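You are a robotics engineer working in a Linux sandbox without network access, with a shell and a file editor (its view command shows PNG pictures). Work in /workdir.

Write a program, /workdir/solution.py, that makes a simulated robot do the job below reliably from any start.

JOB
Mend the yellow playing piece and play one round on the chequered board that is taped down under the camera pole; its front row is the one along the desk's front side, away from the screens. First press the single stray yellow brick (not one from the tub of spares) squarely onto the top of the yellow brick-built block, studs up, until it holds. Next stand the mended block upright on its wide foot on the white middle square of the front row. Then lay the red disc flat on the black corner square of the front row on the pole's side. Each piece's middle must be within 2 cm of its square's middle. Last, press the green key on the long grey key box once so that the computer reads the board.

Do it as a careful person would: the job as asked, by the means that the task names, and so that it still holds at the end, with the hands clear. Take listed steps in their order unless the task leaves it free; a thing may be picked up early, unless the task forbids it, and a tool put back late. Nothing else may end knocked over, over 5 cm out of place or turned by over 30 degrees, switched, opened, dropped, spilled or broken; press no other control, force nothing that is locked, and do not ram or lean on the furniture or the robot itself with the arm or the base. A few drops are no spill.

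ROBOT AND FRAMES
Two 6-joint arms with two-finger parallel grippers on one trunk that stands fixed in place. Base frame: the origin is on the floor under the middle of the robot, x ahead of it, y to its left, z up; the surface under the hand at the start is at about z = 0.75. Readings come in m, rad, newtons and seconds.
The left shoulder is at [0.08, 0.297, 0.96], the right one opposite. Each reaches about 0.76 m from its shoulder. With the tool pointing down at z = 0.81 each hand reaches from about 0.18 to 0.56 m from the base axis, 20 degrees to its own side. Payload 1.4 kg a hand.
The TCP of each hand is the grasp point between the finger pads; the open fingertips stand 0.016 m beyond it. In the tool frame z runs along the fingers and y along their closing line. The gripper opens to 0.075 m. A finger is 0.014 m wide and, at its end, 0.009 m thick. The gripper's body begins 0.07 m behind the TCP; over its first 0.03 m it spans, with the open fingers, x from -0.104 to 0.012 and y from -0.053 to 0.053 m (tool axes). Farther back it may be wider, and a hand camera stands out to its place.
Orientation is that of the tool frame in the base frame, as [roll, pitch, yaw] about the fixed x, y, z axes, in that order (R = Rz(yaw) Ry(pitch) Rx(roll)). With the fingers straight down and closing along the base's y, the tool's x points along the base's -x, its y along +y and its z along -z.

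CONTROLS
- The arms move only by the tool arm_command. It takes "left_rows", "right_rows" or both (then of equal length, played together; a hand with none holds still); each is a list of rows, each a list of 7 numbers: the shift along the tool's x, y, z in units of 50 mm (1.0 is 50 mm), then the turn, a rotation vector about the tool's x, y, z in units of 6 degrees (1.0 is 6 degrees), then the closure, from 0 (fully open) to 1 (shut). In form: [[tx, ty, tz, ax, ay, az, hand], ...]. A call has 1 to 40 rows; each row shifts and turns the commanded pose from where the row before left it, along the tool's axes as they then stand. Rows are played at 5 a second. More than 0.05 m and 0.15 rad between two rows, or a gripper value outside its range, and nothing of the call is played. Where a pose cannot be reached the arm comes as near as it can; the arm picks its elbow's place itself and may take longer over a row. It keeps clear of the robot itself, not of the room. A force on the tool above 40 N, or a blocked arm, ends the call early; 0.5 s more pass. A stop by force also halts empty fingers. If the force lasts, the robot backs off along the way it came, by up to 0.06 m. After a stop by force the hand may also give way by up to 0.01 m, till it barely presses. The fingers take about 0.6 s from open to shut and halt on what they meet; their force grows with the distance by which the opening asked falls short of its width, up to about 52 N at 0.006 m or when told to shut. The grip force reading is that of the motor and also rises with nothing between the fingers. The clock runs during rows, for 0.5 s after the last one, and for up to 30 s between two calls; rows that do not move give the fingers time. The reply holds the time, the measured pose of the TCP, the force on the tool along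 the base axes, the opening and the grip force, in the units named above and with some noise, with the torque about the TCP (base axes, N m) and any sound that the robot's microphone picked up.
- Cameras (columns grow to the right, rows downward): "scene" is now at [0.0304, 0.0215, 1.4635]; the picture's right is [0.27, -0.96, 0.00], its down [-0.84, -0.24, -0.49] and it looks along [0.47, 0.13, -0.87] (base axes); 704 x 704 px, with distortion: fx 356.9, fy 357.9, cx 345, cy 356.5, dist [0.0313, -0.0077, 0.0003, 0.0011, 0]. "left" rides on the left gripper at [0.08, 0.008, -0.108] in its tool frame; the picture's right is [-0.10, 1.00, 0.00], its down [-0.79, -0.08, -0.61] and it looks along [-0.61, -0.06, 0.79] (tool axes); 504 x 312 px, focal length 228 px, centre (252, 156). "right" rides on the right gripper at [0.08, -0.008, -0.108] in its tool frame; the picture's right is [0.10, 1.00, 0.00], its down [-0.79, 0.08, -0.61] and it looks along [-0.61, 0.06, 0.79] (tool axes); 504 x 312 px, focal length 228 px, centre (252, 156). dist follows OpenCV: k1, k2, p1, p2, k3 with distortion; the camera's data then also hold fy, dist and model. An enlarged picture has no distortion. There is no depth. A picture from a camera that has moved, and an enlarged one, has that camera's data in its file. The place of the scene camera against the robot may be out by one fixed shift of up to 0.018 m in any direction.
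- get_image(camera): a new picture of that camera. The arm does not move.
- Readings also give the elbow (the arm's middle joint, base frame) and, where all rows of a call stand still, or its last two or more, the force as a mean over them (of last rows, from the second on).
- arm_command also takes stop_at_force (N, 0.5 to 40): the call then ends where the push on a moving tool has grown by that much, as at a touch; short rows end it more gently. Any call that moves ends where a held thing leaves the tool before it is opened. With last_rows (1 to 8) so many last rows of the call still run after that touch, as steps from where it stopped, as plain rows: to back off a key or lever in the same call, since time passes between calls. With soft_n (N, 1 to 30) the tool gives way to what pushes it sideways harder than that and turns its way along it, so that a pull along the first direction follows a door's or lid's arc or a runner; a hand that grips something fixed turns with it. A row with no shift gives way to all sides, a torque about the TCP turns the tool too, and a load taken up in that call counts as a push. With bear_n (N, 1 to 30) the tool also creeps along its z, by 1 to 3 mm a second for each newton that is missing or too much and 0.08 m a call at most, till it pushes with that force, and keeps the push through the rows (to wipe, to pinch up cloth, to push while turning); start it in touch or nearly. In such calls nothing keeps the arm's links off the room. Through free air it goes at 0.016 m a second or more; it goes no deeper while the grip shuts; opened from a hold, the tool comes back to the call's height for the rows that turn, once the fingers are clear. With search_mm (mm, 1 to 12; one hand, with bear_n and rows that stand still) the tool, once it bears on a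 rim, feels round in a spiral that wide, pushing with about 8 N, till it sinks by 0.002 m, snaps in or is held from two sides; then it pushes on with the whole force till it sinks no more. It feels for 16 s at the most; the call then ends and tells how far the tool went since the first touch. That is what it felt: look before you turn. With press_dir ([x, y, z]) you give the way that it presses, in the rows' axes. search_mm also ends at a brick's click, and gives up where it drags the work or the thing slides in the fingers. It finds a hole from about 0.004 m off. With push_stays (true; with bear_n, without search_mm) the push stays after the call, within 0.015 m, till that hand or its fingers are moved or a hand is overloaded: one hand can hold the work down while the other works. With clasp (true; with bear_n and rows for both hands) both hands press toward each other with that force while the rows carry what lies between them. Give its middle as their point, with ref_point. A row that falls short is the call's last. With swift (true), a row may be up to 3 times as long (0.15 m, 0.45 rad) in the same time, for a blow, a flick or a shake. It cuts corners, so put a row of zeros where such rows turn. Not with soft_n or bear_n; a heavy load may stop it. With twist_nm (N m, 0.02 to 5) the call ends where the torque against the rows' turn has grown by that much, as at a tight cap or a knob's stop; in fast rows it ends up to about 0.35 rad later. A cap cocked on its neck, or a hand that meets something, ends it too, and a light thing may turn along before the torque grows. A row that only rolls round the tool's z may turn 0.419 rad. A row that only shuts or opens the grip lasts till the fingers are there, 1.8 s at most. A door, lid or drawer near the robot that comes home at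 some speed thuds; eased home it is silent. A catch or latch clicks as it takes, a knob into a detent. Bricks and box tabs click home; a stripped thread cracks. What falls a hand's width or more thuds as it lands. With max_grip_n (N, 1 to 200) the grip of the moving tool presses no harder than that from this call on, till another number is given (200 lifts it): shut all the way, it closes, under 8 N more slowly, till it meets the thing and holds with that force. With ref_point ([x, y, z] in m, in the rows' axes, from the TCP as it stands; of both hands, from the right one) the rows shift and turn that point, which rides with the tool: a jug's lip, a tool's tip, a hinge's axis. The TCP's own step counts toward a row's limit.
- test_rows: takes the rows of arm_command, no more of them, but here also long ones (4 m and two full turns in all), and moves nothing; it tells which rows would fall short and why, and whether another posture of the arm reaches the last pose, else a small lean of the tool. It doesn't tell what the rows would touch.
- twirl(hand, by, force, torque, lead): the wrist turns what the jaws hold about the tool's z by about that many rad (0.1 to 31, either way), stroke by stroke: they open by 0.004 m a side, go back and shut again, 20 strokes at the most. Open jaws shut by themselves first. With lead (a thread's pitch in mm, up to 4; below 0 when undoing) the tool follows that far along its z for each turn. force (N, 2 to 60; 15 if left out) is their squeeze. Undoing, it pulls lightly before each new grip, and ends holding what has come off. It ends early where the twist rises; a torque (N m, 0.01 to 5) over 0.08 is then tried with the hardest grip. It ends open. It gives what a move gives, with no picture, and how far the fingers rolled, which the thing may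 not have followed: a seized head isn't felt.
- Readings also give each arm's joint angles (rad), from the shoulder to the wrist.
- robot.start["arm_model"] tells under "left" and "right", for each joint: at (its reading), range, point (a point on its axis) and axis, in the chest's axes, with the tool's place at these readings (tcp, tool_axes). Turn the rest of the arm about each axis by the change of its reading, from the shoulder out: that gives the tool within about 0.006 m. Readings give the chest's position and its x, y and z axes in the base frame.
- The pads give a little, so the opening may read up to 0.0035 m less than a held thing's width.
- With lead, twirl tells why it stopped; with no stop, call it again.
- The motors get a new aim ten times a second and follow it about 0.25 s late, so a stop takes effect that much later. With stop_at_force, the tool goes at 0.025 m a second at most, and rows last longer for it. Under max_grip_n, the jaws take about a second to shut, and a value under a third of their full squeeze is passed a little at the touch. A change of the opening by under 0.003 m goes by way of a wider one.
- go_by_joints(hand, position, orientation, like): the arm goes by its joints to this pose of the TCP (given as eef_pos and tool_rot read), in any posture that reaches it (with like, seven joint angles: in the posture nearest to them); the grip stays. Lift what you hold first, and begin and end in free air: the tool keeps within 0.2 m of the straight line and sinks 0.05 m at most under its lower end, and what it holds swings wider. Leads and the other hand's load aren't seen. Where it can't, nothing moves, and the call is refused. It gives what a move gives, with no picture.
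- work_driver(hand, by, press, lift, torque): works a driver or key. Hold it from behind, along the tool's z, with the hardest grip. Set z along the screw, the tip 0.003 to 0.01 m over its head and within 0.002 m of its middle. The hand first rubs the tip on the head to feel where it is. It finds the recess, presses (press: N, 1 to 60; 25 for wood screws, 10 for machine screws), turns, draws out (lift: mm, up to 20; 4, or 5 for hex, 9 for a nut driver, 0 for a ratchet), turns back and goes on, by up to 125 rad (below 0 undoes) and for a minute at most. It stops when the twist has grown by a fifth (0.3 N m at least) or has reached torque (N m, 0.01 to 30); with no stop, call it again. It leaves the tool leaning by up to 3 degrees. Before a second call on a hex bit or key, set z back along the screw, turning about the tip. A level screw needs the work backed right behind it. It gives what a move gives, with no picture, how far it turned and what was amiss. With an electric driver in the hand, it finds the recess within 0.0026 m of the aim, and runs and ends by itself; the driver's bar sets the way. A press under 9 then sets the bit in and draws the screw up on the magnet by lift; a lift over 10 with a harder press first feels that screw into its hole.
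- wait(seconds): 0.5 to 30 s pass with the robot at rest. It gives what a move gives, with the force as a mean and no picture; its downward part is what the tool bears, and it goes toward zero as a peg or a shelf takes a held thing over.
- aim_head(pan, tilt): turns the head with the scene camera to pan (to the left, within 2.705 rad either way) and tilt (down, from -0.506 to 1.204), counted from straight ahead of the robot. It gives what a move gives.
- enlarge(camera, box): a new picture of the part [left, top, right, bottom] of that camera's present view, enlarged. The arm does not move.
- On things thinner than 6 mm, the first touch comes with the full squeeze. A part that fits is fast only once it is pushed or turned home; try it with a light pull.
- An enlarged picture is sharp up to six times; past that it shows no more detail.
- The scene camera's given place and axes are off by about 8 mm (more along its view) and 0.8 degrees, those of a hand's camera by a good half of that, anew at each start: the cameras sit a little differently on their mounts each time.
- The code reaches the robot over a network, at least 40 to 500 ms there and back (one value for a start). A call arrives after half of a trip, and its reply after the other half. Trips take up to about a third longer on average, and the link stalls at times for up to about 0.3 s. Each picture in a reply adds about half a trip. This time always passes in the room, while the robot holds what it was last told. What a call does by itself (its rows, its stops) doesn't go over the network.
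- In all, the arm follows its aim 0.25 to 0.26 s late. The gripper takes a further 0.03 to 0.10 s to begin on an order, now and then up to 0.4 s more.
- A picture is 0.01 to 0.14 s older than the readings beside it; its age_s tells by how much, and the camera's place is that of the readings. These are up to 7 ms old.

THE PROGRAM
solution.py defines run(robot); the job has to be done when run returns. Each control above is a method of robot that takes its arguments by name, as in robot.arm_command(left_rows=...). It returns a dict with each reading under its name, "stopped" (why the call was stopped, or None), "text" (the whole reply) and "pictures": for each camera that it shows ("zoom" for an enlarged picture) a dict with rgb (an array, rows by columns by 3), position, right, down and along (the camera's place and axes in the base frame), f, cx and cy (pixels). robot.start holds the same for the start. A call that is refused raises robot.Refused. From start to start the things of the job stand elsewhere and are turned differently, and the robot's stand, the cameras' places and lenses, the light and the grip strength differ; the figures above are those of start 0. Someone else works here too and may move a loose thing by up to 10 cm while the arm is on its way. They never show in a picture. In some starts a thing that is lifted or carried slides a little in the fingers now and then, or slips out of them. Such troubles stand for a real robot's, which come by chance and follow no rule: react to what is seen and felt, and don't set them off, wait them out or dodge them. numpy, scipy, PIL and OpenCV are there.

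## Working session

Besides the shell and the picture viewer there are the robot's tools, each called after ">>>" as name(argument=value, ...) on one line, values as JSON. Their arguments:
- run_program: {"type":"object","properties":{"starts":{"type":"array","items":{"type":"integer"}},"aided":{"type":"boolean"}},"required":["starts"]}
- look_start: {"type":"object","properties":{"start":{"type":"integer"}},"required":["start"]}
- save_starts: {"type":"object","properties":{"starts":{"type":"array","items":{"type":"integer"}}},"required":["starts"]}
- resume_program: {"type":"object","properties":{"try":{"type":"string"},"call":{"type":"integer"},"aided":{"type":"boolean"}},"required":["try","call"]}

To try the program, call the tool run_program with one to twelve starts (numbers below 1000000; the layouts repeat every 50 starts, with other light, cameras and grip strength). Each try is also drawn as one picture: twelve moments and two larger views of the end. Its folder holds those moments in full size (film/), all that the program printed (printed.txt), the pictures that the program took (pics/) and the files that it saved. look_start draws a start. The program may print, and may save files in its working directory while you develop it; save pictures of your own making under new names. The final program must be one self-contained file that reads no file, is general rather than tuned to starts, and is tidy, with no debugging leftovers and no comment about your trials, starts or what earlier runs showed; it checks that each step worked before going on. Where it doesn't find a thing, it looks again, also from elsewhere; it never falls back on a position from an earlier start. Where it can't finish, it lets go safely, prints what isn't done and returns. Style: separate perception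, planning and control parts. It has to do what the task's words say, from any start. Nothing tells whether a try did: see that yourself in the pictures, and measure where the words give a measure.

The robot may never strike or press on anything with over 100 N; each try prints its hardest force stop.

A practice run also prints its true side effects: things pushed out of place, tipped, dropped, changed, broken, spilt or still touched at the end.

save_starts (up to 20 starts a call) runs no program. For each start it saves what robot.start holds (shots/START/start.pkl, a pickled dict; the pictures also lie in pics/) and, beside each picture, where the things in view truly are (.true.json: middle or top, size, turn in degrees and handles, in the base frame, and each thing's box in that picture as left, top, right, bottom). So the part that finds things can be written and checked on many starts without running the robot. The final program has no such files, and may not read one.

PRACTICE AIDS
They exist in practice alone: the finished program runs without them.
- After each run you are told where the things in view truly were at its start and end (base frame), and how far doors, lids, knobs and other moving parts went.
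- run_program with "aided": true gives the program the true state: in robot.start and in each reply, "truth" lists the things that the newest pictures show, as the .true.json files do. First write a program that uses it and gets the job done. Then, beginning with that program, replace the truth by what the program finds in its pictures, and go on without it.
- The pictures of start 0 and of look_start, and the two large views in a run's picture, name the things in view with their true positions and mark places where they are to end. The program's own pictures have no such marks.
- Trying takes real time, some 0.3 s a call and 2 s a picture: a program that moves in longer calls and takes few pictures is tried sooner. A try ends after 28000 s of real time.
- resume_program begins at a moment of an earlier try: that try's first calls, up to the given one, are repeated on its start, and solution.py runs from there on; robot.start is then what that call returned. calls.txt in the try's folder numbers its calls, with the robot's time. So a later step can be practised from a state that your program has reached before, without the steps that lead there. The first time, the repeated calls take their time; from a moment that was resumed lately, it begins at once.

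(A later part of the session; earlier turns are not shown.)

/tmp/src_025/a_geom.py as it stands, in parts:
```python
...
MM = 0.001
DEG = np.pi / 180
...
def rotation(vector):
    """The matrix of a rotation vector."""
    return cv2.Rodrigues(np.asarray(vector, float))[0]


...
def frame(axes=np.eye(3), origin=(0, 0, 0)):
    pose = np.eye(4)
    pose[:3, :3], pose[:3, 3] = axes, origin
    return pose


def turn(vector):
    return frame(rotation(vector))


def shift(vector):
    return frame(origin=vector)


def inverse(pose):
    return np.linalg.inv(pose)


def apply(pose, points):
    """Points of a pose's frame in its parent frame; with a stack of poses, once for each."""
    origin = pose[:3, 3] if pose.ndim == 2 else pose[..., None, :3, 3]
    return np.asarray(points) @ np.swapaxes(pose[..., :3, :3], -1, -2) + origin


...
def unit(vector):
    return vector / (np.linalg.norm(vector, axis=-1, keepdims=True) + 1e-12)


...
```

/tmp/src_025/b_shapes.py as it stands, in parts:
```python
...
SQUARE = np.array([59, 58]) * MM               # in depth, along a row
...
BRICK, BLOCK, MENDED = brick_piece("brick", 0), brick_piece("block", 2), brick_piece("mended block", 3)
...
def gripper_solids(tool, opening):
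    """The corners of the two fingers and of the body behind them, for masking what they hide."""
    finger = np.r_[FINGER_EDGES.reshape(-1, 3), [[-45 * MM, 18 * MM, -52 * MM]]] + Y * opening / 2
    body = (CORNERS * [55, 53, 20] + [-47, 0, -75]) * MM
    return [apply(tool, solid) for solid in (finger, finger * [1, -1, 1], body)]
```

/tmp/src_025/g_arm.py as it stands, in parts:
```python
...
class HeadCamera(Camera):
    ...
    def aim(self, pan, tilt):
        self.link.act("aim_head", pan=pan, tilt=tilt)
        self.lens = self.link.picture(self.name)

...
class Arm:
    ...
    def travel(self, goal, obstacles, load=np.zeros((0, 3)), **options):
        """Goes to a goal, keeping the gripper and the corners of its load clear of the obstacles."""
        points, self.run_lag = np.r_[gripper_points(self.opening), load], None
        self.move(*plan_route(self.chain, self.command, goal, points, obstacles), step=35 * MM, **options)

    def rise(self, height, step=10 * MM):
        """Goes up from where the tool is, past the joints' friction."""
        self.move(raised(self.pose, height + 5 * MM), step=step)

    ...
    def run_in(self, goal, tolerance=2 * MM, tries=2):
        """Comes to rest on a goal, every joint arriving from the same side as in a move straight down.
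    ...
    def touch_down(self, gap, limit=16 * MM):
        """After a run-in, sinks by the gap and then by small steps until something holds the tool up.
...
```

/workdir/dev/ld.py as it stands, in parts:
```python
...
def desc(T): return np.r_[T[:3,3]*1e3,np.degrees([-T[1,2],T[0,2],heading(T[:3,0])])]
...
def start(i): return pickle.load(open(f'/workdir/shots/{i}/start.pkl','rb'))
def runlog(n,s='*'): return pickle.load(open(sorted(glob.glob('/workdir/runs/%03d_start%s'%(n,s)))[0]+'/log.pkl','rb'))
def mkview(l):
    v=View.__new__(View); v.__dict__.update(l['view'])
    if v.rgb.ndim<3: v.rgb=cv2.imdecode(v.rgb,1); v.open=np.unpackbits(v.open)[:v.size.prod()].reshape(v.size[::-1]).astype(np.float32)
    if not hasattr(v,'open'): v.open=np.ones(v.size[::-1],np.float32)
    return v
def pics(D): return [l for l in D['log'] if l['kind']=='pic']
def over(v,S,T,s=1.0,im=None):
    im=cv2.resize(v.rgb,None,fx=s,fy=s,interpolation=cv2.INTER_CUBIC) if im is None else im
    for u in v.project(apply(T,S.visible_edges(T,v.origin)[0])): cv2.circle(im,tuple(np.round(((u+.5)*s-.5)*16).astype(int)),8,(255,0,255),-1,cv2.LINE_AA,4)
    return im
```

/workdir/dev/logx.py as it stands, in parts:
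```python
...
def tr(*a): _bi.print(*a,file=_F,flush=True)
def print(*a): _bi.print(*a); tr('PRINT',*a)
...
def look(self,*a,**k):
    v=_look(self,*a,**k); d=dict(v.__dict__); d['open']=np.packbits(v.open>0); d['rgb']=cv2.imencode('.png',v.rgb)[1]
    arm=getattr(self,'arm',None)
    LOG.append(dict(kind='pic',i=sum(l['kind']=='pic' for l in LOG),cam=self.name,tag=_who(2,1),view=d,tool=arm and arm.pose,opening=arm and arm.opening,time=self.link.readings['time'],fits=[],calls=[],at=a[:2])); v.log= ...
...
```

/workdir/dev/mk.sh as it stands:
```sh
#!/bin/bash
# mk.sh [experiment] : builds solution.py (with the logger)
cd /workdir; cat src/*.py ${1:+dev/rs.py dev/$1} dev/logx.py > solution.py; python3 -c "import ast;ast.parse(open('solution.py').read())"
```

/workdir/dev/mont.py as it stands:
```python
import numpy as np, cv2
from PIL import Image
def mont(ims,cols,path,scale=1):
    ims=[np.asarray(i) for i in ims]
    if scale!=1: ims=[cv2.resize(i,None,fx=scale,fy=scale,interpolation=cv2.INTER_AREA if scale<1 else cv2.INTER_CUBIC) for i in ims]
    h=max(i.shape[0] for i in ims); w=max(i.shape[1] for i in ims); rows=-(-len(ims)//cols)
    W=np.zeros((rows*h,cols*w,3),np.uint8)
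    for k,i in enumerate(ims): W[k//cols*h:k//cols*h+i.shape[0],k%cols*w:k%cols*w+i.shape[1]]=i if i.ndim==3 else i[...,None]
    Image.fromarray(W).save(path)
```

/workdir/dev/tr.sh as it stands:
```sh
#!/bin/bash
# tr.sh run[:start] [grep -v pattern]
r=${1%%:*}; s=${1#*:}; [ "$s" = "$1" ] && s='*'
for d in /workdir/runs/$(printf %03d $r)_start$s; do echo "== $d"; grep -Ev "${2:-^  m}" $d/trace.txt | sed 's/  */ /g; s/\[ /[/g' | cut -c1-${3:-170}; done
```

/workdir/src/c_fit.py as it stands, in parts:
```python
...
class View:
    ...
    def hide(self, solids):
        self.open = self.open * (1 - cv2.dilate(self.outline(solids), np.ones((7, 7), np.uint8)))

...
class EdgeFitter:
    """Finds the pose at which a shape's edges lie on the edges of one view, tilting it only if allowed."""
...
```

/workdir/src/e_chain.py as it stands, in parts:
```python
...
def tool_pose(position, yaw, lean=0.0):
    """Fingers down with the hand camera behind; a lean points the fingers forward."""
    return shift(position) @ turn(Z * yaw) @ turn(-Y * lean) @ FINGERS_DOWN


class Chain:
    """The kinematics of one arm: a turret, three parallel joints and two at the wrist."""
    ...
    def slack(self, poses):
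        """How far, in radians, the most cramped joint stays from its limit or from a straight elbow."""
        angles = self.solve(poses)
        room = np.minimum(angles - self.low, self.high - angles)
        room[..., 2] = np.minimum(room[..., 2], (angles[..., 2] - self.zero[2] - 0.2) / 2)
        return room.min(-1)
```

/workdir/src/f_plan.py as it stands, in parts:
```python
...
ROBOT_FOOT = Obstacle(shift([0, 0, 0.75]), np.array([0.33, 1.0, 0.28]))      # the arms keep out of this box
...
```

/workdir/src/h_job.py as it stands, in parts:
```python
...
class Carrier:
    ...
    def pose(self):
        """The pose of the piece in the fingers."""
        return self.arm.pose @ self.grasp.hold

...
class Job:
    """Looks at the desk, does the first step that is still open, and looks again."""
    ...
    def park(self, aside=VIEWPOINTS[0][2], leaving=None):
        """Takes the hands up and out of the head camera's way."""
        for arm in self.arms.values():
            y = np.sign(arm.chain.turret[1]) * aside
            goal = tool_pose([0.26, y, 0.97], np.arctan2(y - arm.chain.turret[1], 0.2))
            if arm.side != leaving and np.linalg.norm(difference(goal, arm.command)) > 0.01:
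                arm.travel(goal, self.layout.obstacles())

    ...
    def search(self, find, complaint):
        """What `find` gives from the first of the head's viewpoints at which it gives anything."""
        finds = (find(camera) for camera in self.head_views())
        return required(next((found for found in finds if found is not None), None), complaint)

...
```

```bash
cd /workdir; cat dev/logx.py; cat dev/t16.py; python3 - <<'E'
exec(open('/workdir/dev/ld.py').read())
D=runlog(27,27); print(D.keys()); 
for l in D['log'][-60:-55]: print({k:(v if k not in('view','fits','calls') else '..') for k,v in l.items()})
E
```

```text
# appended to the program for development only
import pickle as _pk, time as _tm, sys as _sys, builtins as _bi, traceback as _tb
np.set_printoptions(precision=1,suppress=True,linewidth=200)
LOG=[]; _F=open('trace.txt','w'); _ST={}
def tr(*a): _bi.print(*a,file=_F,flush=True)
def print(*a): _bi.print(*a); tr('PRINT',*a)
def desc(T): return np.r_[T[:3,3]*1e3,np.degrees([-T[1,2],T[0,2],heading(T[:3,0])])]
def mmdeg(d): return np.r_[d[:3]*1e3,np.degrees(d[3:])]
def _who(k=2,n=3):
    f=_sys._getframe(k); o=[]
    while f and len(o)<n:
        if f.f_code.co_name not in('follow','move','act','look','<lambda>','w','<genexpr>'): o.append(f.f_code.co_name)
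        f=f.f_back
    return '<'.join(o)
_act=Link.act
def act(self,control,**k):
    r=_act(self,control,**k); LOG.append(dict(kind='move',control=control,args=k,r={a:b for a,b in r.items() if a not in('pictures','truth','arm_model')})); _ST['n']=_ST.get('n',0)+1
    a=_sys._getframe(1).f_locals.get('self')
    if isinstance(a,Arm): tr('  m%d %s %s t%.0f'%(_ST['n'],a.side[0],_who(2,2),r['time']),a.pose[:3,3]*1e3,'F%.1f op%.1f'%(a.force,a.opening*1e3),r['stopped'] or '',r.get('heard') or '',' '.join(x[x.find('(row'):] for x in r['text'].split('\n') if 'out of reach' in x))
    elif r.get('heard'): tr('HEARD',r['heard'])
    if r.get('heard') or r['stopped']: _bi.print('t%.0f'%r['time'],_who(2,2),r.get('heard') or '',(r['stopped'] or '')[:80])
    return r
Link.act=act
_pic=Link.picture
def picture(self,*a):
    _ST["n"]=_ST.get("n",0)+1
    r=self.robot.get_image(camera=a[0]) if len(a)<2 or a[1] is None else self.robot.enlarge(camera=a[0],box=[float(e) for e in a[1]])
    if r.get("heard"): tr("HEARD in picture",r["heard"])
    return r["pictures"][a[0] if len(a)<2 or a[1] is None else "zoom"]
Link.picture=picture
_look=Camera.look
def look(self,*a,**k):
    v=_look(self,*a,**k); d=dict(v.__dict__); d['open']=np.packbits(v.open>0); d['rgb']=cv2.imencode('.png',v.rgb)[1]
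    arm=getattr(self,'arm',None)
    LOG.append(dict(kind='pic',i=sum(l['kind']=='pic' for l in LOG),cam=self.name,tag=_who(2,1),view=d,tool=arm and arm.pose,opening=arm and arm.opening,time=self.link.readings['time'],fits=[],calls=[],at=a[:2])); v.log=LOG[-1]; return v
Camera.look=look
def _name(s): return [k for k,v in globals().items() if v is s][0]
def _note(view,shape,s,T,what):
    if hasattr(view,'log'):
        view.log['fits'].append((s,T,_name(shape),view.project(apply(T,shape.visible_edges(T,view.origin)[0])))); tr(' p%d %s %s %s %.2f'%(view.log['i'],view.log['tag'],what,_name(shape),s),desc(T))
_fp=fit_piece
def fit_piece(view,piece,*a,**k):
    _ST['in']=[]; T,e=_fp(view,piece,*a,**k); c=_ST.pop('in'); view.log['calls'].append(('fit_piece',_name(piece),a,k))
    if T is None: tr(' p%d %s %s NONE'%(view.log['i'],view.log['tag'],_name(piece)),['%.2f'%x for x,_ in c])
    else: _note(view,piece,[x for x,t in c if t is T][0],T,'e%.0f o%.2f up%.1f'%(e,OutlineFitter(view,piece.colour,T[:3,3]).score(piece,T),T[2,2]))
    return T,e
_fb=fit_board
def fit_board(view,*a):
    s,T=_fb(view,*a); view.log['calls'].append(('fit_board','BOARD',a,{})); _note(view,BOARD,s,T,'board'); return s,T
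_search=EdgeFitter.search
def search(self,shape,*a,**k):
    s,T=_search(self,shape,*a,**k)
    if 'in' in _ST: _ST['in'].append((s,T))
    else: self.view.log['calls'].append(('search',_name(shape),a,k)); _note(self.view,shape,s,T,'edges')
    return s,T
EdgeFitter.search=search
def _wrap(name,show):
    f=globals()[name]
    def w(*a,**k):
        r=f(*a,**k); tr(name,None if r is None else show(r)); return r
    globals()[name]=w
_wrap('gauge_hold',lambda H:desc(FINGERS_DOWN@H)); _wrap('find_pole',lambda p:p*1e3); _wrap('is_taped',str)
_wrap('find_pieces',lambda d:'; '.join('%s %s'%(p.name,desc(T)) for p,T in d.items()))
_wrap('plan_transfer',lambda t:'%s %s m%.2f w%.0f hold %s goal %s'%(t.piece.name,t.side,t.merit,t.grasp.width*1e3,desc(FINGERS_DOWN@t.grasp.hold)[3:],desc(t.goal)))
_wrap('calibrate_mount',lambda T:T[:3,3]*1e3); _wrap('facing_front',desc)
_run=run
def run(robot):
    t0=_tm.process_time()
    try: _run(robot)
    except Exception: tr(_tb.format_exc()); raise
    finally: tr('cpu %.0f'%(_tm.process_time()-t0)); _pk.dump(dict(log=LOG,start=robot.start),open('log.pkl','wb'))
_wrap('gauge_seat',lambda r:mmdeg(r[1]))
_press=Arm.press
def press(self,*a):
    m=_sys._getframe(1).f_locals.get('self'); r=_press(self,*a)
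    if isinstance(m,Mender):
        tr('LOADED w%.0f F%.1f/%.1f'%(m.carrier.grasp.width*1e3,self.force,self.free_force),'corr',mmdeg(m.correction),'SNAP' if self.link.heard('snap') else ''); gauge_seat(self.camera,m.carrier.pose,m.block,m.seat)
    return r
Arm.press=press
exec(open('/workdir/dev/ld.py').read())
for d in sorted(glob.glob(sys.argv[1])):
    D=pickle.load(open(d+'/log.pkl','rb')); L=D['log']; last=None; out=None
    for i,l in enumerate(L):
        if l['kind']=='pic' and l['tag']=='track_piece' and l['fits'] and l['fits'][-1][2]=='DISC': last=l
        if l['kind']=='pic' and l['tag']=='gauge_hold' and out:
            H=inverse(l['tool'])@l['fits'][0][1]; print(out,'held',apply(H,DISC.middle)*1e3); out=None
        if l['kind']=='move' and l['args'].get('max_grip_n') and last is not None:
            s=last['cam']; P=lambda r: frame(Rotation.from_euler("xyz", r[s+"_tool_rot"]).as_matrix(), r[s+"_eef_pos"])
            pre=[m for m in L[:i] if m['kind']=='move']; F=[m['r'][s+'_mean force'][2] for m in pre[-3:]]
            T=P(pre[-1]['r']); disc=last['fits'][-1][1]; rel=T[:3,3]-disc[:3,3]; fwd=-unit(T[:3,0]*[1,1,0])
            n=T[:3,:3].T@disc[:3,2]
            if out: print(out)
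            out='%s %s lean %3.0f pitch %5.1f roll %4.1f fwd %5.1f z %4.1f (nominal %4.1f) F %s op %.1f'%(d[5:].ljust(12),s[0],-np.degrees(np.arcsin(T[2,0])),np.degrees(np.arctan2(-n[0],-n[2])),np.degrees(np.arcsin(n[1])),rel@fwd*1e3,rel[2]*1e3,16*abs(T[2,2])+3*abs(T[2,0]),np.array(F),l['r'][s+'_opening']*1e3); last=None
            H=inverse(T)@disc; out+=' before %s'%(apply(H,DISC.middle)*1e3)
    if out: print(out)
dict_keys(['log', 'start'])
{'kind': 'pic', 'i': 60, 'cam': 'left', 'tag': 'sight_piece', 'view': '..', 'tool': array([[-0. ,  1. , -0. ,  0.3],
       [ 1. ,  0. , -0. , -0. ],
       [-0. , -0. , -1. ,  0.8],
       [ 0. ,  0. ,  0. ,  1. ]]), 'opening': 0.0624, 'time': 293.7, 'fits': '..', 'calls': '..', 'at': ()}
{'kind': 'pic', 'i': 61, 'cam': 'left', 'tag': 'sight_piece', 'view': '..', 'tool': array([[-0. ,  1. , -0. ,  0.3],
       [ 1. ,  0. , -0. , -0. ],
       [-0. , -0. , -1. ,  0.8],
       [ 0. ,  0. ,  0. ,  1. ]]), 'opening': 0.0624, 'time': 293.7, 'fits': '..', 'calls': '..', 'at': (array([ 0.3, -0. ,  0.8]), 0.1)}
{'kind': 'move', 'control': 'arm_command', 'args': {'left_rows': [[0.15679642097866506, 0.22137080344717064, -0.12662475104455728, -0.12903632831805392, -0.17800262871580902, 0.7629979455921414, 0.15999999999999992], [-6.938893903907228e-17, 0.0, 0.0, -1.536243599437546e-17, 2.3187231969344325e-17, 1.6035976872696876e-16, 0.15999999999999992], [-6.938893903907228e-17, 0.0, 0.0, -1.536243599437546e-17, 2.3187231969344325e-17, 1.6035976872696876e-16, 0.15999999999999992]]}, 'r': {'stopped': None, 'text': "time: 296.1\nleft_eef_pos: [0.2663, -0.0248, 0.8281]\nleft_tool_rot: [3.138, 0.002, 1.496]\nleft_wrist_force: [1.8, -3.8, -1.0]\nleft_mean force: [1.29, -4.05, -1.33]\nleft_moment: [0.0, 0.02, 0.01]\nleft_opening: 0.0624\nleft_gripper_force: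 0.0\nleft_joint angles: [1.068, 0.684, 0.0, 1.518, 0.937, 1.573, -0.578]\nleft_elbow: [0.1519, 0.1375, 1.1663]\nright_eef_pos: [0.2598, -0.3787, 0.9691]\nright_tool_rot: [-3.14, 0.002, 2.76]\nright_wrist_force: [0.3, -0.4, -0.4]\nright_mean force: [0.07, 0.13, -0.48]\nright_moment: [-0.03, 0.0, 0.0]\nright_opening: 0.0749\nright_gripper_force: 0.0\nright_joint angles: [-0.375, -0.051, 0.0, 1.918, 1.272, 1.573, 0.005]\nright_elbow: [0.0684, -0.3033, 1.2235]\nleft joints allow a turn about the tool's z of: [1.396, -2.793]\nchest position: [-0.0001, -0.0001, 0.96]\nchest axes: [[1.0, 0.0, 0.0], [0.0, 1.0, 0.0], [0.0, 0.0, 1.0]]\nhead pan, tilt: [0.002, 1.002]", 'time': 296.1, 'left_eef_pos': [0.2663, -0.0248, 0.8281], 'left_tool_rot': [3.138, 0.002, 1.496], 'left_wrist_force': [1.8, -3.8, -1.0], 'left_mean force': [1.29, -4.05, -1.33], 'left_moment': [0.0, 0.02, 0.01], 'left_opening': 0.0624, 'left_gripper_force': 0.0, 'left_joint angles': [1.068, 0.684, 0.0, 1.518, 0.937, 1.573, -0.578], 'left_elbow': [0.1519, 0.1375, 1.1663], 'right_eef_pos': [0.2598, -0.3787, 0.9691], 'right_tool_rot': [-3.14, 0.002, 2.76], 'right_wrist_force': [0.3, -0.4, -0.4], 'right_mean force': [0.07, 0.13, -0.48], 'right_moment': [-0.03, 0.0, 0.0], 'right_opening': 0.0749, 'right_gripper_force': 0.0, 'right_joint angles': [-0.375, -0.051, 0.0, 1.918, 1.272, 1.573, 0.005], 'right_elbow': [0.0684, -0.3033, 1.2235], "left joints allow a turn about the tool's z of": [1.396, -2.793], 'chest position': [-0.0001, -0.0001, 0.96], 'chest axes': [[1.0, 0.0, 0.0], [0.0, 1.0, 0.0], [0.0, 0.0, 1.0]], 'head pan, tilt': [0.002, 1.002]}}
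{'kind': 'move', 'control': 'arm_command', 'args': {'left_rows': [[0.01482514794934546, 0.0009197517920178644, 0.2582945219794719, -0.03373957546059195, -0.051329563032817806, 0.0159182373754154, 0.15999999999999992], [0.016214073928941322, -1.8583802524618775e-05, 0.2582126923699768, -0.033739575460591954, -0.051329563032817785, 0.015918237375415388, 0.15999999999999992], [0.017600965244940342, -0.000958924821249374, 0.2581200835373276, -0.033739575460591954, -0.05132956303281774, 0.015918237375415242, 0.15999999999999992], [-6.938893903907228e-17, 0.0, -2.220446049250313e-15, 4.870418255077376e-18, 1.387163484720696e-17, -5.415284845999935e-17, 0.15999999999999992], [-6.938893903907228e-17, 0.0, -2.220446049250313e-15, 4.870418255077376e-18, 1.387163484720696e-17, -5.415284845999935e-17, 0.15999999999999992]]}, 'r': {'stopped': None, 'text': "time: 297.9\nleft_eef_pos: [0.2688, -0.0287, 0.8015]\nleft_tool_rot: [3.107, 0.047, 1.487]\nleft_wrist_force: [-0.9, -0.6, 1.4]\nleft_mean force: [-0.38, -0.29, 2.16]\nleft_moment: [0.0, 0.0, 0.01]\nleft_opening: 0.0624\nleft_gripper_force: 0.0\nleft_joint angles: [1.068, 0.695, 0.0, 1.609, 0.778, 1.574, -0.585]\nleft_elbow: [0.1527, 0.1328, 1.1624]\nright_eef_pos: [0.2598, -0.3787, 0.9691]\nright_tool_rot: [-3.14, 0.002, 2.76]\nright_wrist_force: [0.7, -0.4, -0.7]\nright_mean force: [-0.08, -0.13, 0.06]\nright_moment: [-0.01, -0.02, 0.0]\nright_opening: 0.0749\nright_gripper_force: 0.0\nright_joint angles: [-0.375, -0.051, 0.0, 1.918, 1.272, 1.573, 0.005]\nright_elbow: [0.0684, -0.3033, 1.2235]\nleft joints allow a turn about the tool's z of: [0.524, -2.793]\nchest position: [-0.0001, -0.0001, 0.96]\nchest axes: [[1.0, 0.0, 0.0], [0.0, 1.0, 0.0], [0.0, 0.0, 1.0]]\nhead pan, tilt: [0.002, 1.002]", 'time': 297.9, 'left_eef_pos': [0.2688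, -0.0287, 0.8015], 'left_tool_rot': [3.107, 0.047, 1.487], 'left_wrist_force': [-0.9, -0.6, 1.4], 'left_mean force': [-0.38, -0.29, 2.16], 'left_moment': [0.0, 0.0, 0.01], 'left_opening': 0.0624, 'left_gripper_force': 0.0, 'left_joint angles': [1.068, 0.695, 0.0, 1.609, 0.778, 1.574, -0.585], 'left_elbow': [0.1527, 0.1328, 1.1624], 'right_eef_pos': [0.2598, -0.3787, 0.9691], 'right_tool_rot': [-3.14, 0.002, 2.76], 'right_wrist_force': [0.7, -0.4, -0.7], 'right_mean force': [-0.08, -0.13, 0.06], 'right_moment': [-0.01, -0.02, 0.0], 'right_opening': 0.0749, 'right_gripper_force': 0.0, 'right_joint angles': [-0.375, -0.051, 0.0, 1.918, 1.272, 1.573, 0.005], 'right_elbow': [0.0684, -0.3033, 1.2235], "left joints allow a turn about the tool's z of": [0.524, -2.793], 'chest position': [-0.0001, -0.0001, 0.96], 'chest axes': [[1.0, 0.0, 0.0], [0.0, 1.0, 0.0], [0.0, 0.0, 1.0]], 'head pan, tilt': [0.002, 1.002]}}
{'kind': 'move', 'control': 'arm_command', 'args': {'left_rows': [[0.025069530516435845, 0.08012742519317495, -0.02366529711449461, 0.17113378559342984, 0.017008091336677505, 0.012444717796405642, 0.15999999999999992], [0.0, -1.1102230246251565e-15, 0.0, -6.225873927868723e-18, -1.8919701857809346e-17, 4.885071314992029e-18, 0.15999999999999992], [0.03564526041297977, -0.049955522109497164, 0.13786260159623698, 0.008875045558625396, 0.1038259247991108, -0.01791816504248397, 0.15999999999999992], [0.025678165737978813, -0.03732122250678649, 0.10371663673234721, 0.00665628416896905, 0.07786944359933311, -0.013438623781862969, 0.15999999999999992], [0.0165892709409495, -0.024808845429097337, 0.06929917894628268, 0.004437522779312713, 0.05191296239955536, -0.008959082521241963, 0.15999999999999992], [0.008117758672000144, -0.012380610418236682, 0.03469995981181473, 0.002218761389656339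, 0.02595648119977771, -0.0044795412606209875, 0.15999999999999992], [1.1275702593849246e-16, 0.0, 2.220446049250313e-15, 1.6932860141041962e-18, -2.7598887331941823e-18, 1.9393574873529647e-17, 0.15999999999999992], [1.1275702593849246e-16, 0.0, 2.220446049250313e-15, 1.6932860141041962e-18, -2.7598887331941823e-18, 1.9393574873529647e-17, 0.15999999999999992]]}, 'r': {'stopped': None, 'text': "time: 300.3\nleft_eef_pos: [0.2688, -0.0198, 0.7835]\nleft_tool_rot: [3.131, 0.019, 1.489]\nleft_wrist_force: [0.2, 0.9, 0.2]\nleft_mean force: [0.29, 1.53, 1.65]\nleft_moment: [0.03, 0.06, -0.04]\nleft_opening: 0.0624\nleft_gripper_force: 0.0\nleft_joint angles: [1.056, 0.733, 0.0, 1.627, 0.761, 1.569, -0.597]\nleft_elbow: [0.1539, 0.1292, 1.1537]\nright_eef_pos: [0.2598, -0.3787, 0.9691]\nright_tool_rot: [-3.14, 0.002, 2.76]\nright_wrist_force: [0.1, -0.2, 0.5]\nright_mean force: [0.47, -0.17, -0.13]\nright_moment: [-0.01, -0.02, 0.01]\nright_opening: 0.0749\nright_gripper_force: 0.0\nright_joint angles: [-0.375, -0.051, 0.0, 1.918, 1.272, 1.573, 0.005]\nright_elbow: [0.0684, -0.3033, 1.2235]\nleft joints allow a turn about the tool's z of: [0.524, -2.793]\nchest position: [-0.0001, -0.0001, 0.96]\nchest axes: [[1.0, 0.0, 0.0], [0.0, 1.0, 0.0], [0.0, 0.0, 1.0]]\nhead pan, tilt: [0.002, 1.002]", 'time': 300.3, 'left_eef_pos': [0.2688, -0.0198, 0.7835], 'left_tool_rot': [3.131, 0.019, 1.489], 'left_wrist_force': [0.2, 0.9, 0.2], 'left_mean force': [0.29, 1.53, 1.65], 'left_moment': [0.03, 0.06, -0.04], 'left_opening': 0.0624, 'left_gripper_force': 0.0, 'left_joint angles': [1.056, 0.733, 0.0, 1.627, 0.761, 1.569, -0.597], 'left_elbow': [0.1539, 0.1292, 1.1537], 'right_eef_pos': [0.2598, -0.3787, 0.9691], 'right_tool_rot': [-3.14, 0.002, 2.76], 'right_wrist_force': [0.1, -0.2, 0.5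], 'right_mean force': [0.47, -0.17, -0.13], 'right_moment': [-0.01, -0.02, 0.01], 'right_opening': 0.0749, 'right_gripper_force': 0.0, 'right_joint angles': [-0.375, -0.051, 0.0, 1.918, 1.272, 1.573, 0.005], 'right_elbow': [0.0684, -0.3033, 1.2235], "left joints allow a turn about the tool's z of": [0.524, -2.793], 'chest position': [-0.0001, -0.0001, 0.96], 'chest axes': [[1.0, 0.0, 0.0], [0.0, 1.0, 0.0], [0.0, 0.0, 1.0]], 'head pan, tilt': [0.002, 1.002]}}
```

```bash
cd /workdir; cat > dev/t17.py <<'E'
# block in the tool frame when the disc is released
exec(open('/workdir/dev/ld.py').read())
P=lambda r,s: frame(Rotation.from_euler("xyz", r[s+"_tool_rot"]).as_matrix(), r[s+"_eef_pos"])
for d in sorted(sum((glob.glob(g) for g in sys.argv[1:]),[])):
    try: D=pickle.load(open(d+'/log.pkl','rb'))
    except Exception: continue
    L=D['log']; blk=None; board=None; held=None
    for i,l in enumerate(L):
        if l['kind']=='pic' and l['tag']=='place' and l['fits']: board=l['fits'][-1][1]; pl=l
        if l['kind']=='pic' and l['tag']=='gauge_hold' and l['fits']: held=(l['fits'][0][2],inverse(l['tool'])@l['fits'][0][1],l['cam'])
        if l['kind']=='move' and board is not None and l['control']=='arm_command' and held:
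            rows=l['args'].get(held[2]+'_rows')
            if rows and rows[0][-1]<1:
                pre=[m for m in L[:i] if m['kind']=='move'][-1]; T=P(pre['r'],held[2])
                if held[0]=='MENDED': blk=inverse(board)@T@held[1]
                elif held[0]=='DISC' and blk is not None:
                    B=inverse(T)@board@blk; dz=(inverse(board)@T@held[1])[2,3]
                    top=apply(B,MENDED.solids[2]); top=top[np.argsort(top[:,2])[:4]]
                    op=pre['r'][held[2]+'_opening']
                    print(d[5:].ljust(12),held[2][0],'lean %3.0f'%-np.degrees(np.arcsin(T[2,0])),'disc dz %4.1f'%(dz*1e3),'top corners',(top*1e3).round().astype(int).tolist(),l['r'].get('heard') or '')
                board=None
E
python3 dev/t17.py 'runs/026*' 'runs/027*' 'runs/025*' 'runs/024*' 'runs/023*'
```

```text
023_start1   l lean  -6 disc dz  0.7 top corners [[47, -42, -17], [51, -26, -16], [77, -50, -13], [81, -35, -12]] 
023_start3   l lean  34 disc dz  1.3 top corners [[-28, 54, -4], [-35, 40, 0], [-23, 54, 4], [-30, 40, 8]] 
023_start4   l lean  60 disc dz  2.9 top corners [[95, 187, -216], [97, 155, -215], [103, 188, -211], [105, 156, -210]] 
023_start4   l lean  33 disc dz  0.1 top corners [[-17, 65, -15], [-23, 78, -10], [-11, 65, -7], [-18, 78, -3]] 
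025_start11  r lean  39 disc dz  1.0 top corners [[-47, 28, 10], [-55, 17, 17], [-41, 28, 17], [-49, 16, 24]] 
025_start13  l lean  44 disc dz  1.5 top corners [[-31, 47, 0], [-31, 63, 0], [-24, 47, 7], [-24, 63, 7]] 
025_start2   l lean  22 disc dz  1.0 top corners [[52, 29, -49], [43, 18, -44], [57, 29, -41], [32, 51, -39]] 
025_start23  l lean  49 disc dz -0.6 top corners [[-10, 65, -21], [-13, 80, -18], [-3, 65, -15], [-6, 80, -12]] 
025_start5   l lean  45 disc dz  1.0 top corners [[42, 38, -64], [48, 38, -56], [34, 49, -56], [40, 49, -49]] 
025_start6   r lean  42 disc dz  0.8 top corners [[-28, 53, -4], [-34, 39, 1], [-22, 53, 3], [-28, 39, 8]] 
025_start7   l lean  -8 disc dz  0.7 top corners [[34, -46, -13], [42, -33, -12], [61, -62, -8], [69, -49, -7]] 
026_start10  r lean  37 disc dz  7.2 top corners [[-34, 59, 1], [-42, 29, 6], [-29, 59, 9], [-47, 63, 10]] 
026_start12  r lean  23 disc dz  5.7 top corners [[-45, 28, -3], [-49, 43, -1], [-42, 28, 6], [-46, 43, 8]] 
026_start14  l lean  19 disc dz  3.3 top corners [[63, 39, -40], [53, 50, -36], [41, 17, -32], [66, 39, -31]] 
026_start15  r lean  38 disc dz -0.3 top corners [[-28, 60, -7], [-37, 71, -1], [-22, 60, 0], [-46, 37, 6]] 
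026_start24  r lean  41 disc dz  1.1 top corners [[-44, 29, 13], [-51, 17, 19], [-37, 29, 20], [-45, 17, 27]] 
026_start27  l lean   1 disc dz  0.7 top corners [[126, 261, -20], [140, 268, -20], [140, 232, -20], [154, 239, -20]] 
026_start27  l lean   1 disc dz 17.7 top corners [[199, 229, -4], [183, 225, -4], [206, 198, -4], [191, 194, -3]] 
026_start27  r lean  30 disc dz  1.5 top corners [[-39, 56, 1], [-50, 64, 8], [-34, 56, 9], [-52, 29, 9]] 
026_start30  l lean  24 disc dz -0.1 top corners [[52, 33, -45], [46, 19, -42], [56, 33, -36], [26, 47, -33]] 
026_start38  r lean  46 disc dz -1.8 top corners [[-36, 63, 2], [-29, 63, 9], [-45, 71, 12], [-47, 36, 13]] 
026_start8   r lean  31 disc dz -0.8 top corners [[-37, 50, -1], [-41, 35, 1], [-32, 50, 7], [-36, 35, 10]] 
026_start9   r lean  33 disc dz  2.2 top corners [[-26, 63, -9], [-37, 72, -1], [-20, 63, -1], [-39, 36, 0]] 
027_start16  l lean  24 disc dz -0.4 top corners [[52, 27, -44], [42, 16, -40], [56, 27, -36], [31, 49, -35]] 
027_start17  l lean  24 disc dz  0.6 top corners [[50, 38, -43], [40, 49, -39], [54, 38, -34], [30, 15, -34]] 
027_start18  l lean  43 disc dz -0.8 top corners [[-20, 65, -9], [-26, 79, -3], [-14, 65, -2], [-19, 79, 3]] 
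027_start19  r lean  35 disc dz  1.4 top corners [[-26, 62, -8], [-38, 70, -1], [-40, 34, 0], [-21, 62, 0]] 
027_start27  l lean   0 disc dz  6.7 top corners [[-78, 25, -14], [-78, 10, -14], [-46, 25, -14], [-46, 10, -14]] pop
027_start34  l lean  25 disc dz -0.3 top corners [[53, 26, -50], [42, 15, -45], [57, 26, -41], [32, 48, -41]] 
027_start51  l lean   0 disc dz  5.0 top corners [[-46, 8, -16], [-46, 24, -16], [-78, 8, -16], [-77, 24, -16]] pop
027_start52  l lean  27 disc dz  1.0 top corners [[45, 32, -51], [39, 18, -47], [50, 32, -42], [44, 18, -39]] 
027_start57  l lean -11 disc dz -0.2 top corners [[35, -50, -12], [39, -35, -11], [65, -58, -4], [69, -43, -3]] 
027_start63  l lean  45 disc dz  1.9 top corners [[32, 51, -60], [27, 20, -55], [39, 51, -53], [21, 54, -49]] 
```

```bash
cd /workdir; python3 - <<'E'
exec(open('/workdir/dev/ld.py').read())
ims=[]
for s,k in((27,67),(27,66),(51,68),(51,67)):
    l=pics(runlog(27,s))[k]; v=mkview(l); board=l['fits'][-1][1]; v.open[:]=1; v.hide(gripper_solids(l['tool'],l['opening']))
    g=[board@shift([-SQUARE[0],0,0])@turn(Z*y*DEG) for y in range(0,180,5)]
    e=EdgeFitter(v,False); sc,T=e.search(MENDED,g,15*MM)
    print(s,k,sc,desc(inverse(board)@T),'tool',desc(inverse(board)@l['tool']), (apply(inverse(l['tool'])@T,MENDED.solids[2])*1e3).round()[1::2].tolist())
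    ims.append(over(v,MENDED,T,2)[200:624,300:900])
mont(ims,2,'/workdir/dev/m1.png',1)
E
python3 -c "
from PIL import Image
im=Image.open('/workdir/runs/027_start27/film/08_329s.png'); print(im.size)"
```

```text
27 67 0.652180249278834 [-59.2  11.   -3.6  -0.    0.   76. ] tool [ -58.5  -65.4   49.2    0.3    0.4 -105.6] [[-58.0, 13.0, 14.0], [-57.0, 29.0, 14.0], [-90.0, 14.0, 14.0], [-89.0, 30.0, 14.0]]
27 66 0.6027912757728077 [-59.9   8.3  -1.4   0.   -0.   74.5] tool [ -70.9  -75.6   53.5    0.4    0.9 -105.8] [[-68.0, 5.0, 16.0], [-68.0, 20.0, 16.0], [-100.0, 5.0, 16.0], [-100.0, 21.0, 16.0]]
51 68 0.5880690868578686 [-60.4  11.6  -4.9   0.1  -0.1  76.1] tool [ -60.3  -60.8   45.7    0.1    0.2 -105.5] [[-54.0, 11.0, 12.0], [-54.0, 27.0, 12.0], [-86.0, 12.0, 12.0], [-85.0, 28.0, 12.0]]
51 67 0.5618682756543808 [-62.    7.2  -0.2  -0.2   0.1  75.2] tool [ -63.8  -62.4   52.5    0.8    1.5 -104.8] [[-52.0, 8.0, 14.0], [-52.0, 24.0, 13.0], [-84.0, 8.0, 14.0], [-84.0, 24.0, 13.0]]
(640, 400)
```

View /workdir/dev/m1.png

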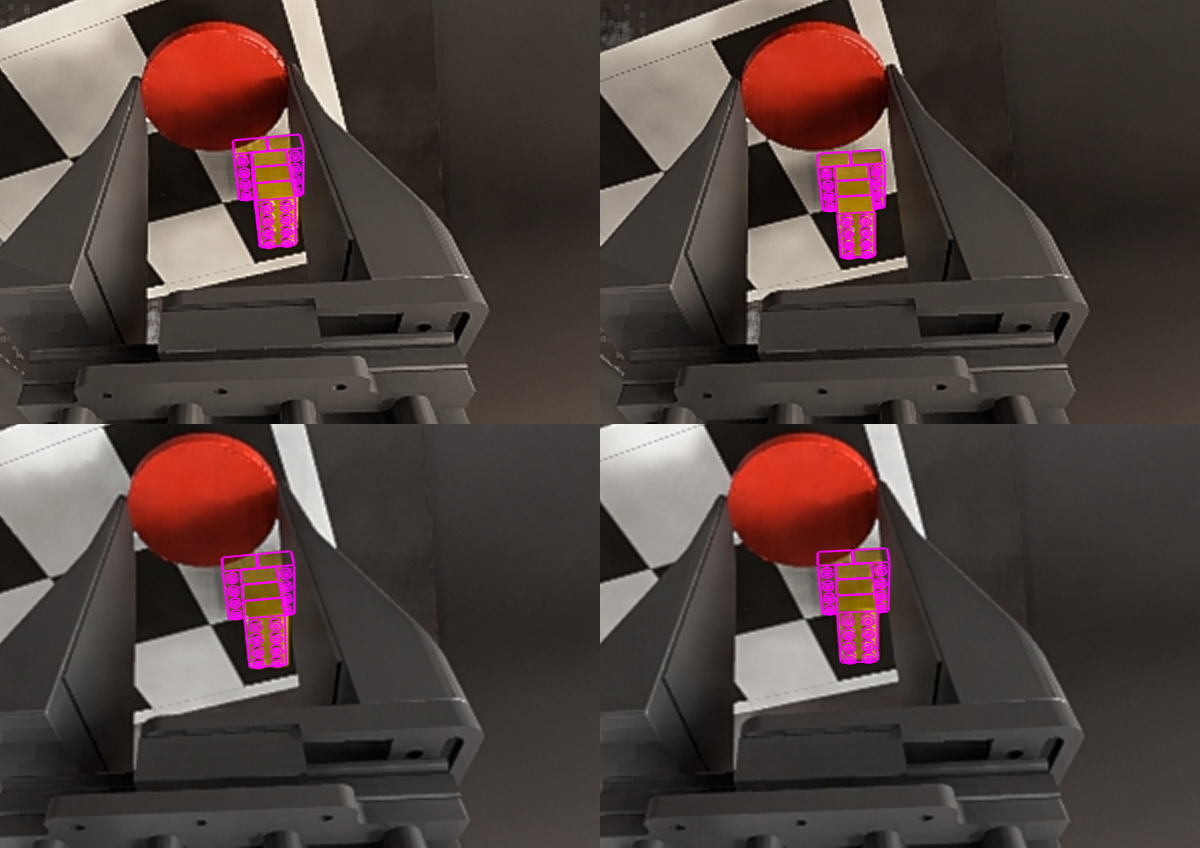

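View /workdir/runs/027_start27/film/08_329s.png

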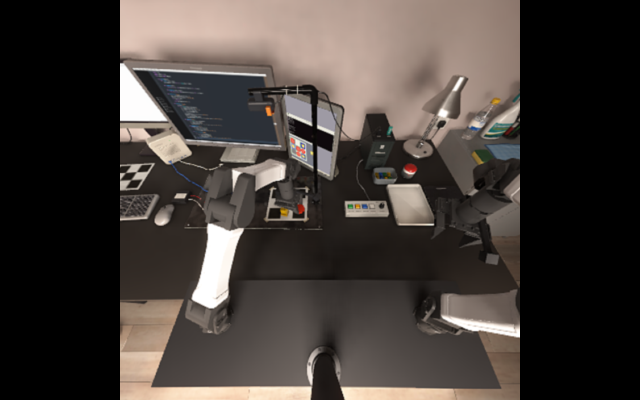

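```bash
cd /workdir; for s in 12 10; do dev/tr.sh 26:$s zzz 200 | grep -A14 'place board' | tail -17; done; cat dev/x20.py | head -40; cat dev/rs.py
```

```text
 p54 place board BOARD 0.90 [539. 71.3 765. 2.6 -0.7 -1.5]
 m138 r place<work_on t272 [478.7 8.1 807.2] F0.2 op48.1 
 p55 place board BOARD 0.90 [537.7 72.4 764.7 2.8 -0.6 -1.6]
 m140 r place<work_on t275 [478.1 9.1 807.5] F0.8 op48.1 
 p56 gauge_hold edges DISC 0.72 [478.7 10. 795.8 -1.8 4.9 -11.8]
gauge_hold [-2.4 -0.3 -11.5 0.1 20.4 -89.6]
 m142 r run_in<set_down t278 [473.8 11.5 778.1] F1.1 op48.1 
 m143 r run_in<set_down t280 [477.1 12.9 778.8] F1.2 op48.1 
 m144 r run_in<set_down t282 [473.6 9.2 780. ] F0.5 op48.0 
 m145 r sink<touch_down t284 [473.9 9.3 777.8] F2.8 op48.0 
 m146 r sink<touch_down t286 [474. 9.2 778.3] F0.0 op48.0 
 m147 r set_opening<let_go t288 [474.5 9.7 778.5] F0.7 op57.3 
 m148 r rise<release t290 [471.7 7. 832.6] F-3.0 op57.3 
 m149 r travel<park t296 [260. -378.3 971.1] F-2.4 op57.3 
 p58 find_pieces BRICK NONE ['0.49', '0.46', '0.51', '0.46']
 p58 find_pieces BLOCK NONE ['0.53', '0.51', '0.43', '0.43']
 p58 find_pieces e187 o0.91 up1.0 MENDED 0.62 [485.2 54.2 742.7 -0. -0. 44.9]
 p53 place board BOARD 0.86 [584. 70.8 764.2 5.2 1.2 -2.7]
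 m130 r place<work_on t188 [524.2 16.1 798.3] F1.1 op48.2 
 p54 place board BOARD 0.86 [585.4 66.5 763.2 4.9 1.3 -3.1]
 m132 r place<work_on t190 [525.3 13.4 797.5] F0.5 op48.2 
 p55 gauge_hold edges DISC 0.71 [521.6 13.5 787.1 5.6 4.3 118. ]
gauge_hold [-8.2 1.6 -7.2 0. 31.9 64.6]
 m134 r run_in<set_down t191 [527.8 7.9 780.6] F0.8 op48.2 
 m135 r run_in<set_down t194 [528.9 7. 777.7] F1.3 op48.2 
 m136 r run_in<set_down t196 [527.6 8.7 777.5] F2.3 op48.2 
 m137 r sink<touch_down t197 [529.2 10.1 776.9] F3.9 op48.2 
 m138 r sink<touch_down t198 [529.4 10.1 777.5] F0.2 op48.2 
 m139 r set_opening<let_go t200 [528.7 10.7 777.5] F1.2 op57.2 
 m140 r rise<release t202 [527.3 9.2 832.7] F-1.9 op57.2 
 m141 r travel<park t208 [259.4 -378.6 969.6] F-1.7 op57.2 
 p57 find_pieces BRICK NONE ['0.46', '0.52', '0.53', '0.57']
 p57 find_pieces BLOCK NONE ['0.45', '0.47', '0.49', '0.47']
 p57 find_pieces e154 o0.87 up1.0 MENDED 0.59 [544.4 82.3 742.5 -0. -0. 151.1]
def run(robot):
    import pickle,re
    job=Job(robot); job.park()
    for side,sg in (('left',1),('right',-1)):
      chain=Chain(robot.start,side); now=job.arms[side].command
      for z in (0.78,0.84):
       for lean in (-35,-30,-20,0):
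        o=[]
        for yaw in (-45,-30,-15,0,15,25,35,45):
            g=tool_pose([0.30,0.085,z],yaw*DEG,lean*DEG)
            if chain.slack(g[None])[0]<0.02: o.append('  - '); continue
            a,b=chain.solve(now),chain.solve(g)
            P=[chain.forward(a+(b-a)*s)[0] for s in np.linspace(0,1,7)[1:-1]]+[g]+[shift(-X*(0.06+0.003*k))@g for k in range(0,33)]
            rows=[];c=now
            for p in P:
                st=inverse(c)@p; rows.append([*(st[:3,3]/ROW_SHIFT),*(rotvec(st[:3,:3])/ROW_TURN),0.4]); c=p
            r=robot.test_rows(**{side+'_rows':np.array(rows).tolist()})
            if lean==-30 and yaw==25: print(r['text'][:600])
            m=re.search(r'[Rr]ows? (\d+)',r['text'])
            o.append('%4.0f'%(P[int(m.group(1))-1][0,3]*1e3) if m else ' all')
        print(side,z,lean,*o)
# resume helper: restore(robot, run, start, time) -> link, arm, log pics
def restore(robot,n,s,t,side='left'):
    import pickle,glob,types
    D=pickle.load(open(glob.glob('/workdir/runs/%03d_start%s'%(n,s))[0]+'/log.pkl','rb'))
    class R:
        start=D['start']
        def __getattr__(self,k): return getattr(robot,k)
    link=Link(R()); arm=Arm(link,side)
    for l in D['log']:
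        if l['kind']=='move' and l['r']['time']<=t+0.01 and side+'_rows' in l['args']:
            for row in l['args'][side+'_rows']:
                arm.command=arm.command@frame(rotation(np.array(row[3:6])*ROW_TURN),np.array(row[:3])*ROW_SHIFT); arm.closure=row[6]
    link.act('wait',seconds=0.5)
    return link,arm,[l for l in D['log'] if l['kind']=='pic']
```

```bash
cd /workdir; cat dev/lay.py | head -30; python3 - <<'E'
exec(open('/workdir/dev/ld.py').read())
S=start(0); c=Chain(S,'left')
for lean in (0,-20,-30,-40,-50):
    print(lean,[round(float(c.slack(tool_pose([0.30,0.15,0.77],y*DEG,lean*DEG)[None])[0]),2) for y in range(-180,180,30)])
eye=np.array([0.03,0.02,1.46])
for p in ([0.3,0.05,1.05],[0.35,0.05,1.0],[0.35,0.1,1.1]):
  y=unit(np.array(p)-eye)
  for sg in (1,-1):
    o=[]
    for a in range(0,360,30):
        u=unit(np.cross(y,Z)); z=rotation(y*a*DEG)@u; T=frame(np.c_[np.cross(sg*y,z),sg*y,z],p); o.append(round(float(c.slack(T[None])[0]),2))
    print(p,sg,o)
E
```

```text
import json,glob,numpy as np
def layout(i):
    T={}
    for f in glob.glob(f'/workdir/shots/{i}/pics/*.true.json'):
        for t in json.load(open(f))['things']: T[t['name']]=t
    return T
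if __name__=='__main__':
  for i in range(40):
    T=layout(i); c=lambda n:np.array(T[n].get('centre',T[n].get('top')))[:2]*1e3 if n in T else np.array([np.nan]*2)
    r=lambda p,s:np.hypot(p[0]-60,p[1]-300*s)
    b,k,d,q=c('top brick'),c('middle brick'),c('disc'),c('front centre square'); q2=c('front right square')
    print('%2d brick %3.0f %4.0f r%3.0f | block %3.0f %4.0f y%4.0f r%3.0f/%3.0f | disc %3.0f %4.0f r%3.0f/%3.0f | sq %3.0f %4.0f r%3.0f/%3.0f  r%3.0f/%3.0f | bk %3.0f kd %3.0f'%(i,*b,r(b,1),*k,T['middle brick']['yaw'],r(k,1),r(k,-1),*d,r(d,1),r(d,-1),*q,r(q,1),r(q,-1),r(q2,1),r(q2,-1),np.linalg.norm(b-k),np.linalg.norm(k-d)))
0 [-0.43, 0.15, 0.68, 0.87, 0.84, 0.82, 0.84, 0.87, 0.61, 0.07, -0.51, -1.04]
-20 [-0.3, 0.34, 0.87, 0.74, 0.6, 0.55, 0.61, 0.76, 0.81, 0.26, -0.39, -1.03]
-30 [-0.25, 0.43, 0.83, 0.59, 0.39, 0.32, 0.41, 0.62, 0.85, 0.35, -0.35, -1.03]
-40 [-0.23, 0.53, 0.78, 0.41, 0.18, 0.1, 0.2, 0.46, 0.81, 0.44, -0.33, -1.03]
-50 [-0.23, 0.63, 0.67, 0.23, -0.05, -0.14, -0.02, 0.27, 0.74, 0.53, -0.34, -1.03]
[0.3, 0.05, 1.05] 1 [0.38, 0.24, -0.66, -1.06, -1.19, -1.32, -1.49, -1.24, -1.32, -1.42, -0.84, -0.11]
[0.3, 0.05, 1.05] -1 [-0.1, -0.43, -0.45, -1.0, -1.26, -1.39, -1.57, -1.83, -1.7, -1.2, -0.89, -0.47]
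[0.35, 0.05, 1.0] 1 [0.31, 0.23, -0.81, -0.96, -1.08, -1.22, -1.39, -1.29, -1.44, -1.33, -1.0, -0.46]
[0.35, 0.05, 1.0] -1 [-0.12, -0.22, -0.42, -1.03, -1.14, -1.28, -1.48, -1.79, -1.81, -1.12, -0.96, -0.75]
[0.35, 0.1, 1.1] 1 [0.32, 0.06, -0.88, -1.04, -1.19, -1.36, -1.57, -1.39, -1.53, -1.25, -0.64, 0.04]
[0.35, 0.1, 1.1] -1 [-0.25, -0.27, -0.58, -1.14, -1.26, -1.43, -1.66, -2.0, -1.87, -1.09, -0.79, -0.24]
```

```bash
cd /workdir; python3 dev/lay.py | head -14; cat > dev/x21.py <<'E'
def run(robot):
    job=Job(robot); job.park(); job.head.aim(0.0,1.0); arm=job.arms['left']
    eye=job.head.pose[:3,3]; p=np.array([0.35,0.05,1.0]); y=unit(p-eye); z=unit(np.cross(y,Z))
    arm.travel(frame(np.c_[np.cross(y,z),y,z],p),[ROBOT_FOOT],opening=0.0,max_grip_n=20)
    v=job.head.look(apply(arm.pose,[-0.03,0,-0.04]),0.22); v.log['tool']=arm.pose
    job.park()
    for lean in (0,-15,-25,-30,-35,-40,-45):
        g=tool_pose([0.30,-0.02,0.80],-120*DEG,lean*DEG)
        arm.travel(shift(Z*0.02)@g,[ROBOT_FOOT],opening=0.048)
        g[2,3]=0.783; arm.run_in(g); arm.touch_down(2*MM,50*MM)
        T=arm.pose; tr('TOUCH',lean,'%.1f'%np.degrees(-np.arcsin(T[2,0])),'%.1f'%(T[2,3]*1e3))
        arm.camera.look()
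        arm.rise(30*MM)
E
dev/mk.sh x21.py
```

```text
 0 brick 270  230 r221 | block 296  117 y 129 r299/479 | disc 254   31 r332/384 | sq 479  163 r441/624  r462/583 | bk 116 kd  96
 1 brick 270  230 r221 | block 368  158 y-154 r339/552 | disc 221  -52 r387/296 | sq 479  163 r441/624  r462/583 | bk 122 kd 256
 2 brick 320  180 r286 | block 187   55 y 100 r276/377 | disc 338 -135 r516/323 | sq 529  113 r505/625  r529/588 | bk 183 kd 243
 3 brick 320  230 r269 | block 264  198 y -85 r228/538 | disc 290 -208 r558/248 | sq 529  163 r489/659  r508/620 | bk  64 kd 407
 4 brick 370  230 r318 | block 322   -4 y  64 r401/395 | disc 386   -8 r448/438 | sq 579  163 r537/696  r554/658 | bk 239 kd  64
 5 brick 370  180 r332 | block 449    4 y-139 r489/494 | disc 425  -70 r520/431 | sq 579  113 r552/663  r574/629 | bk 193 kd  78
 6 brick 370  130 r354 | block 364   82 y  55 r374/488 | disc 333  -30 r428/384 | sq 579   63 r571/633  r597/602 | bk  48 kd 116
 7 brick 270  180 r242 | block 274  119 y  59 r280/470 | disc 211  -46 r378/295 | sq 479  113 r459/588  r485/549 | bk  61 kd 177
 8 brick 320  130 r311 | block 401   35 y  83 r432/478 | disc 375  -52 r472/401 | sq 529   63 r525/593  r554/559 | bk 125 kd  91
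 9 brick 320  130 r311 | block 276  -55 y-140 r416/327 | disc 291 -302 r645/231 | sq 529   63 r525/593  r554/559 | bk 190 kd 247
10 brick 320  130 r311 | block 248   31 y-116 r328/381 | disc 431 -277 r686/372 | sq 529   63 r525/593  r554/559 | bk 122 kd 358
11 brick 566  184 r519 | block 448  105 y-102 r434/561 | disc 316   76 r340/455 | sq 666  -12 r682/671  r666/617 | bk 142 kd 135
12 brick 270  130 r270 | block 339   13 y 179 r400/419 | disc 305 -185 r543/271 | sq 479   63 r481/554  r512/518 | bk 136 kd 201
13 brick 320  130 r311 | block 227  104 y -56 r257/437 | disc 219 -104 r434/252 | sq 529   63 r525/593  r554/559 | bk  97 kd 208
```

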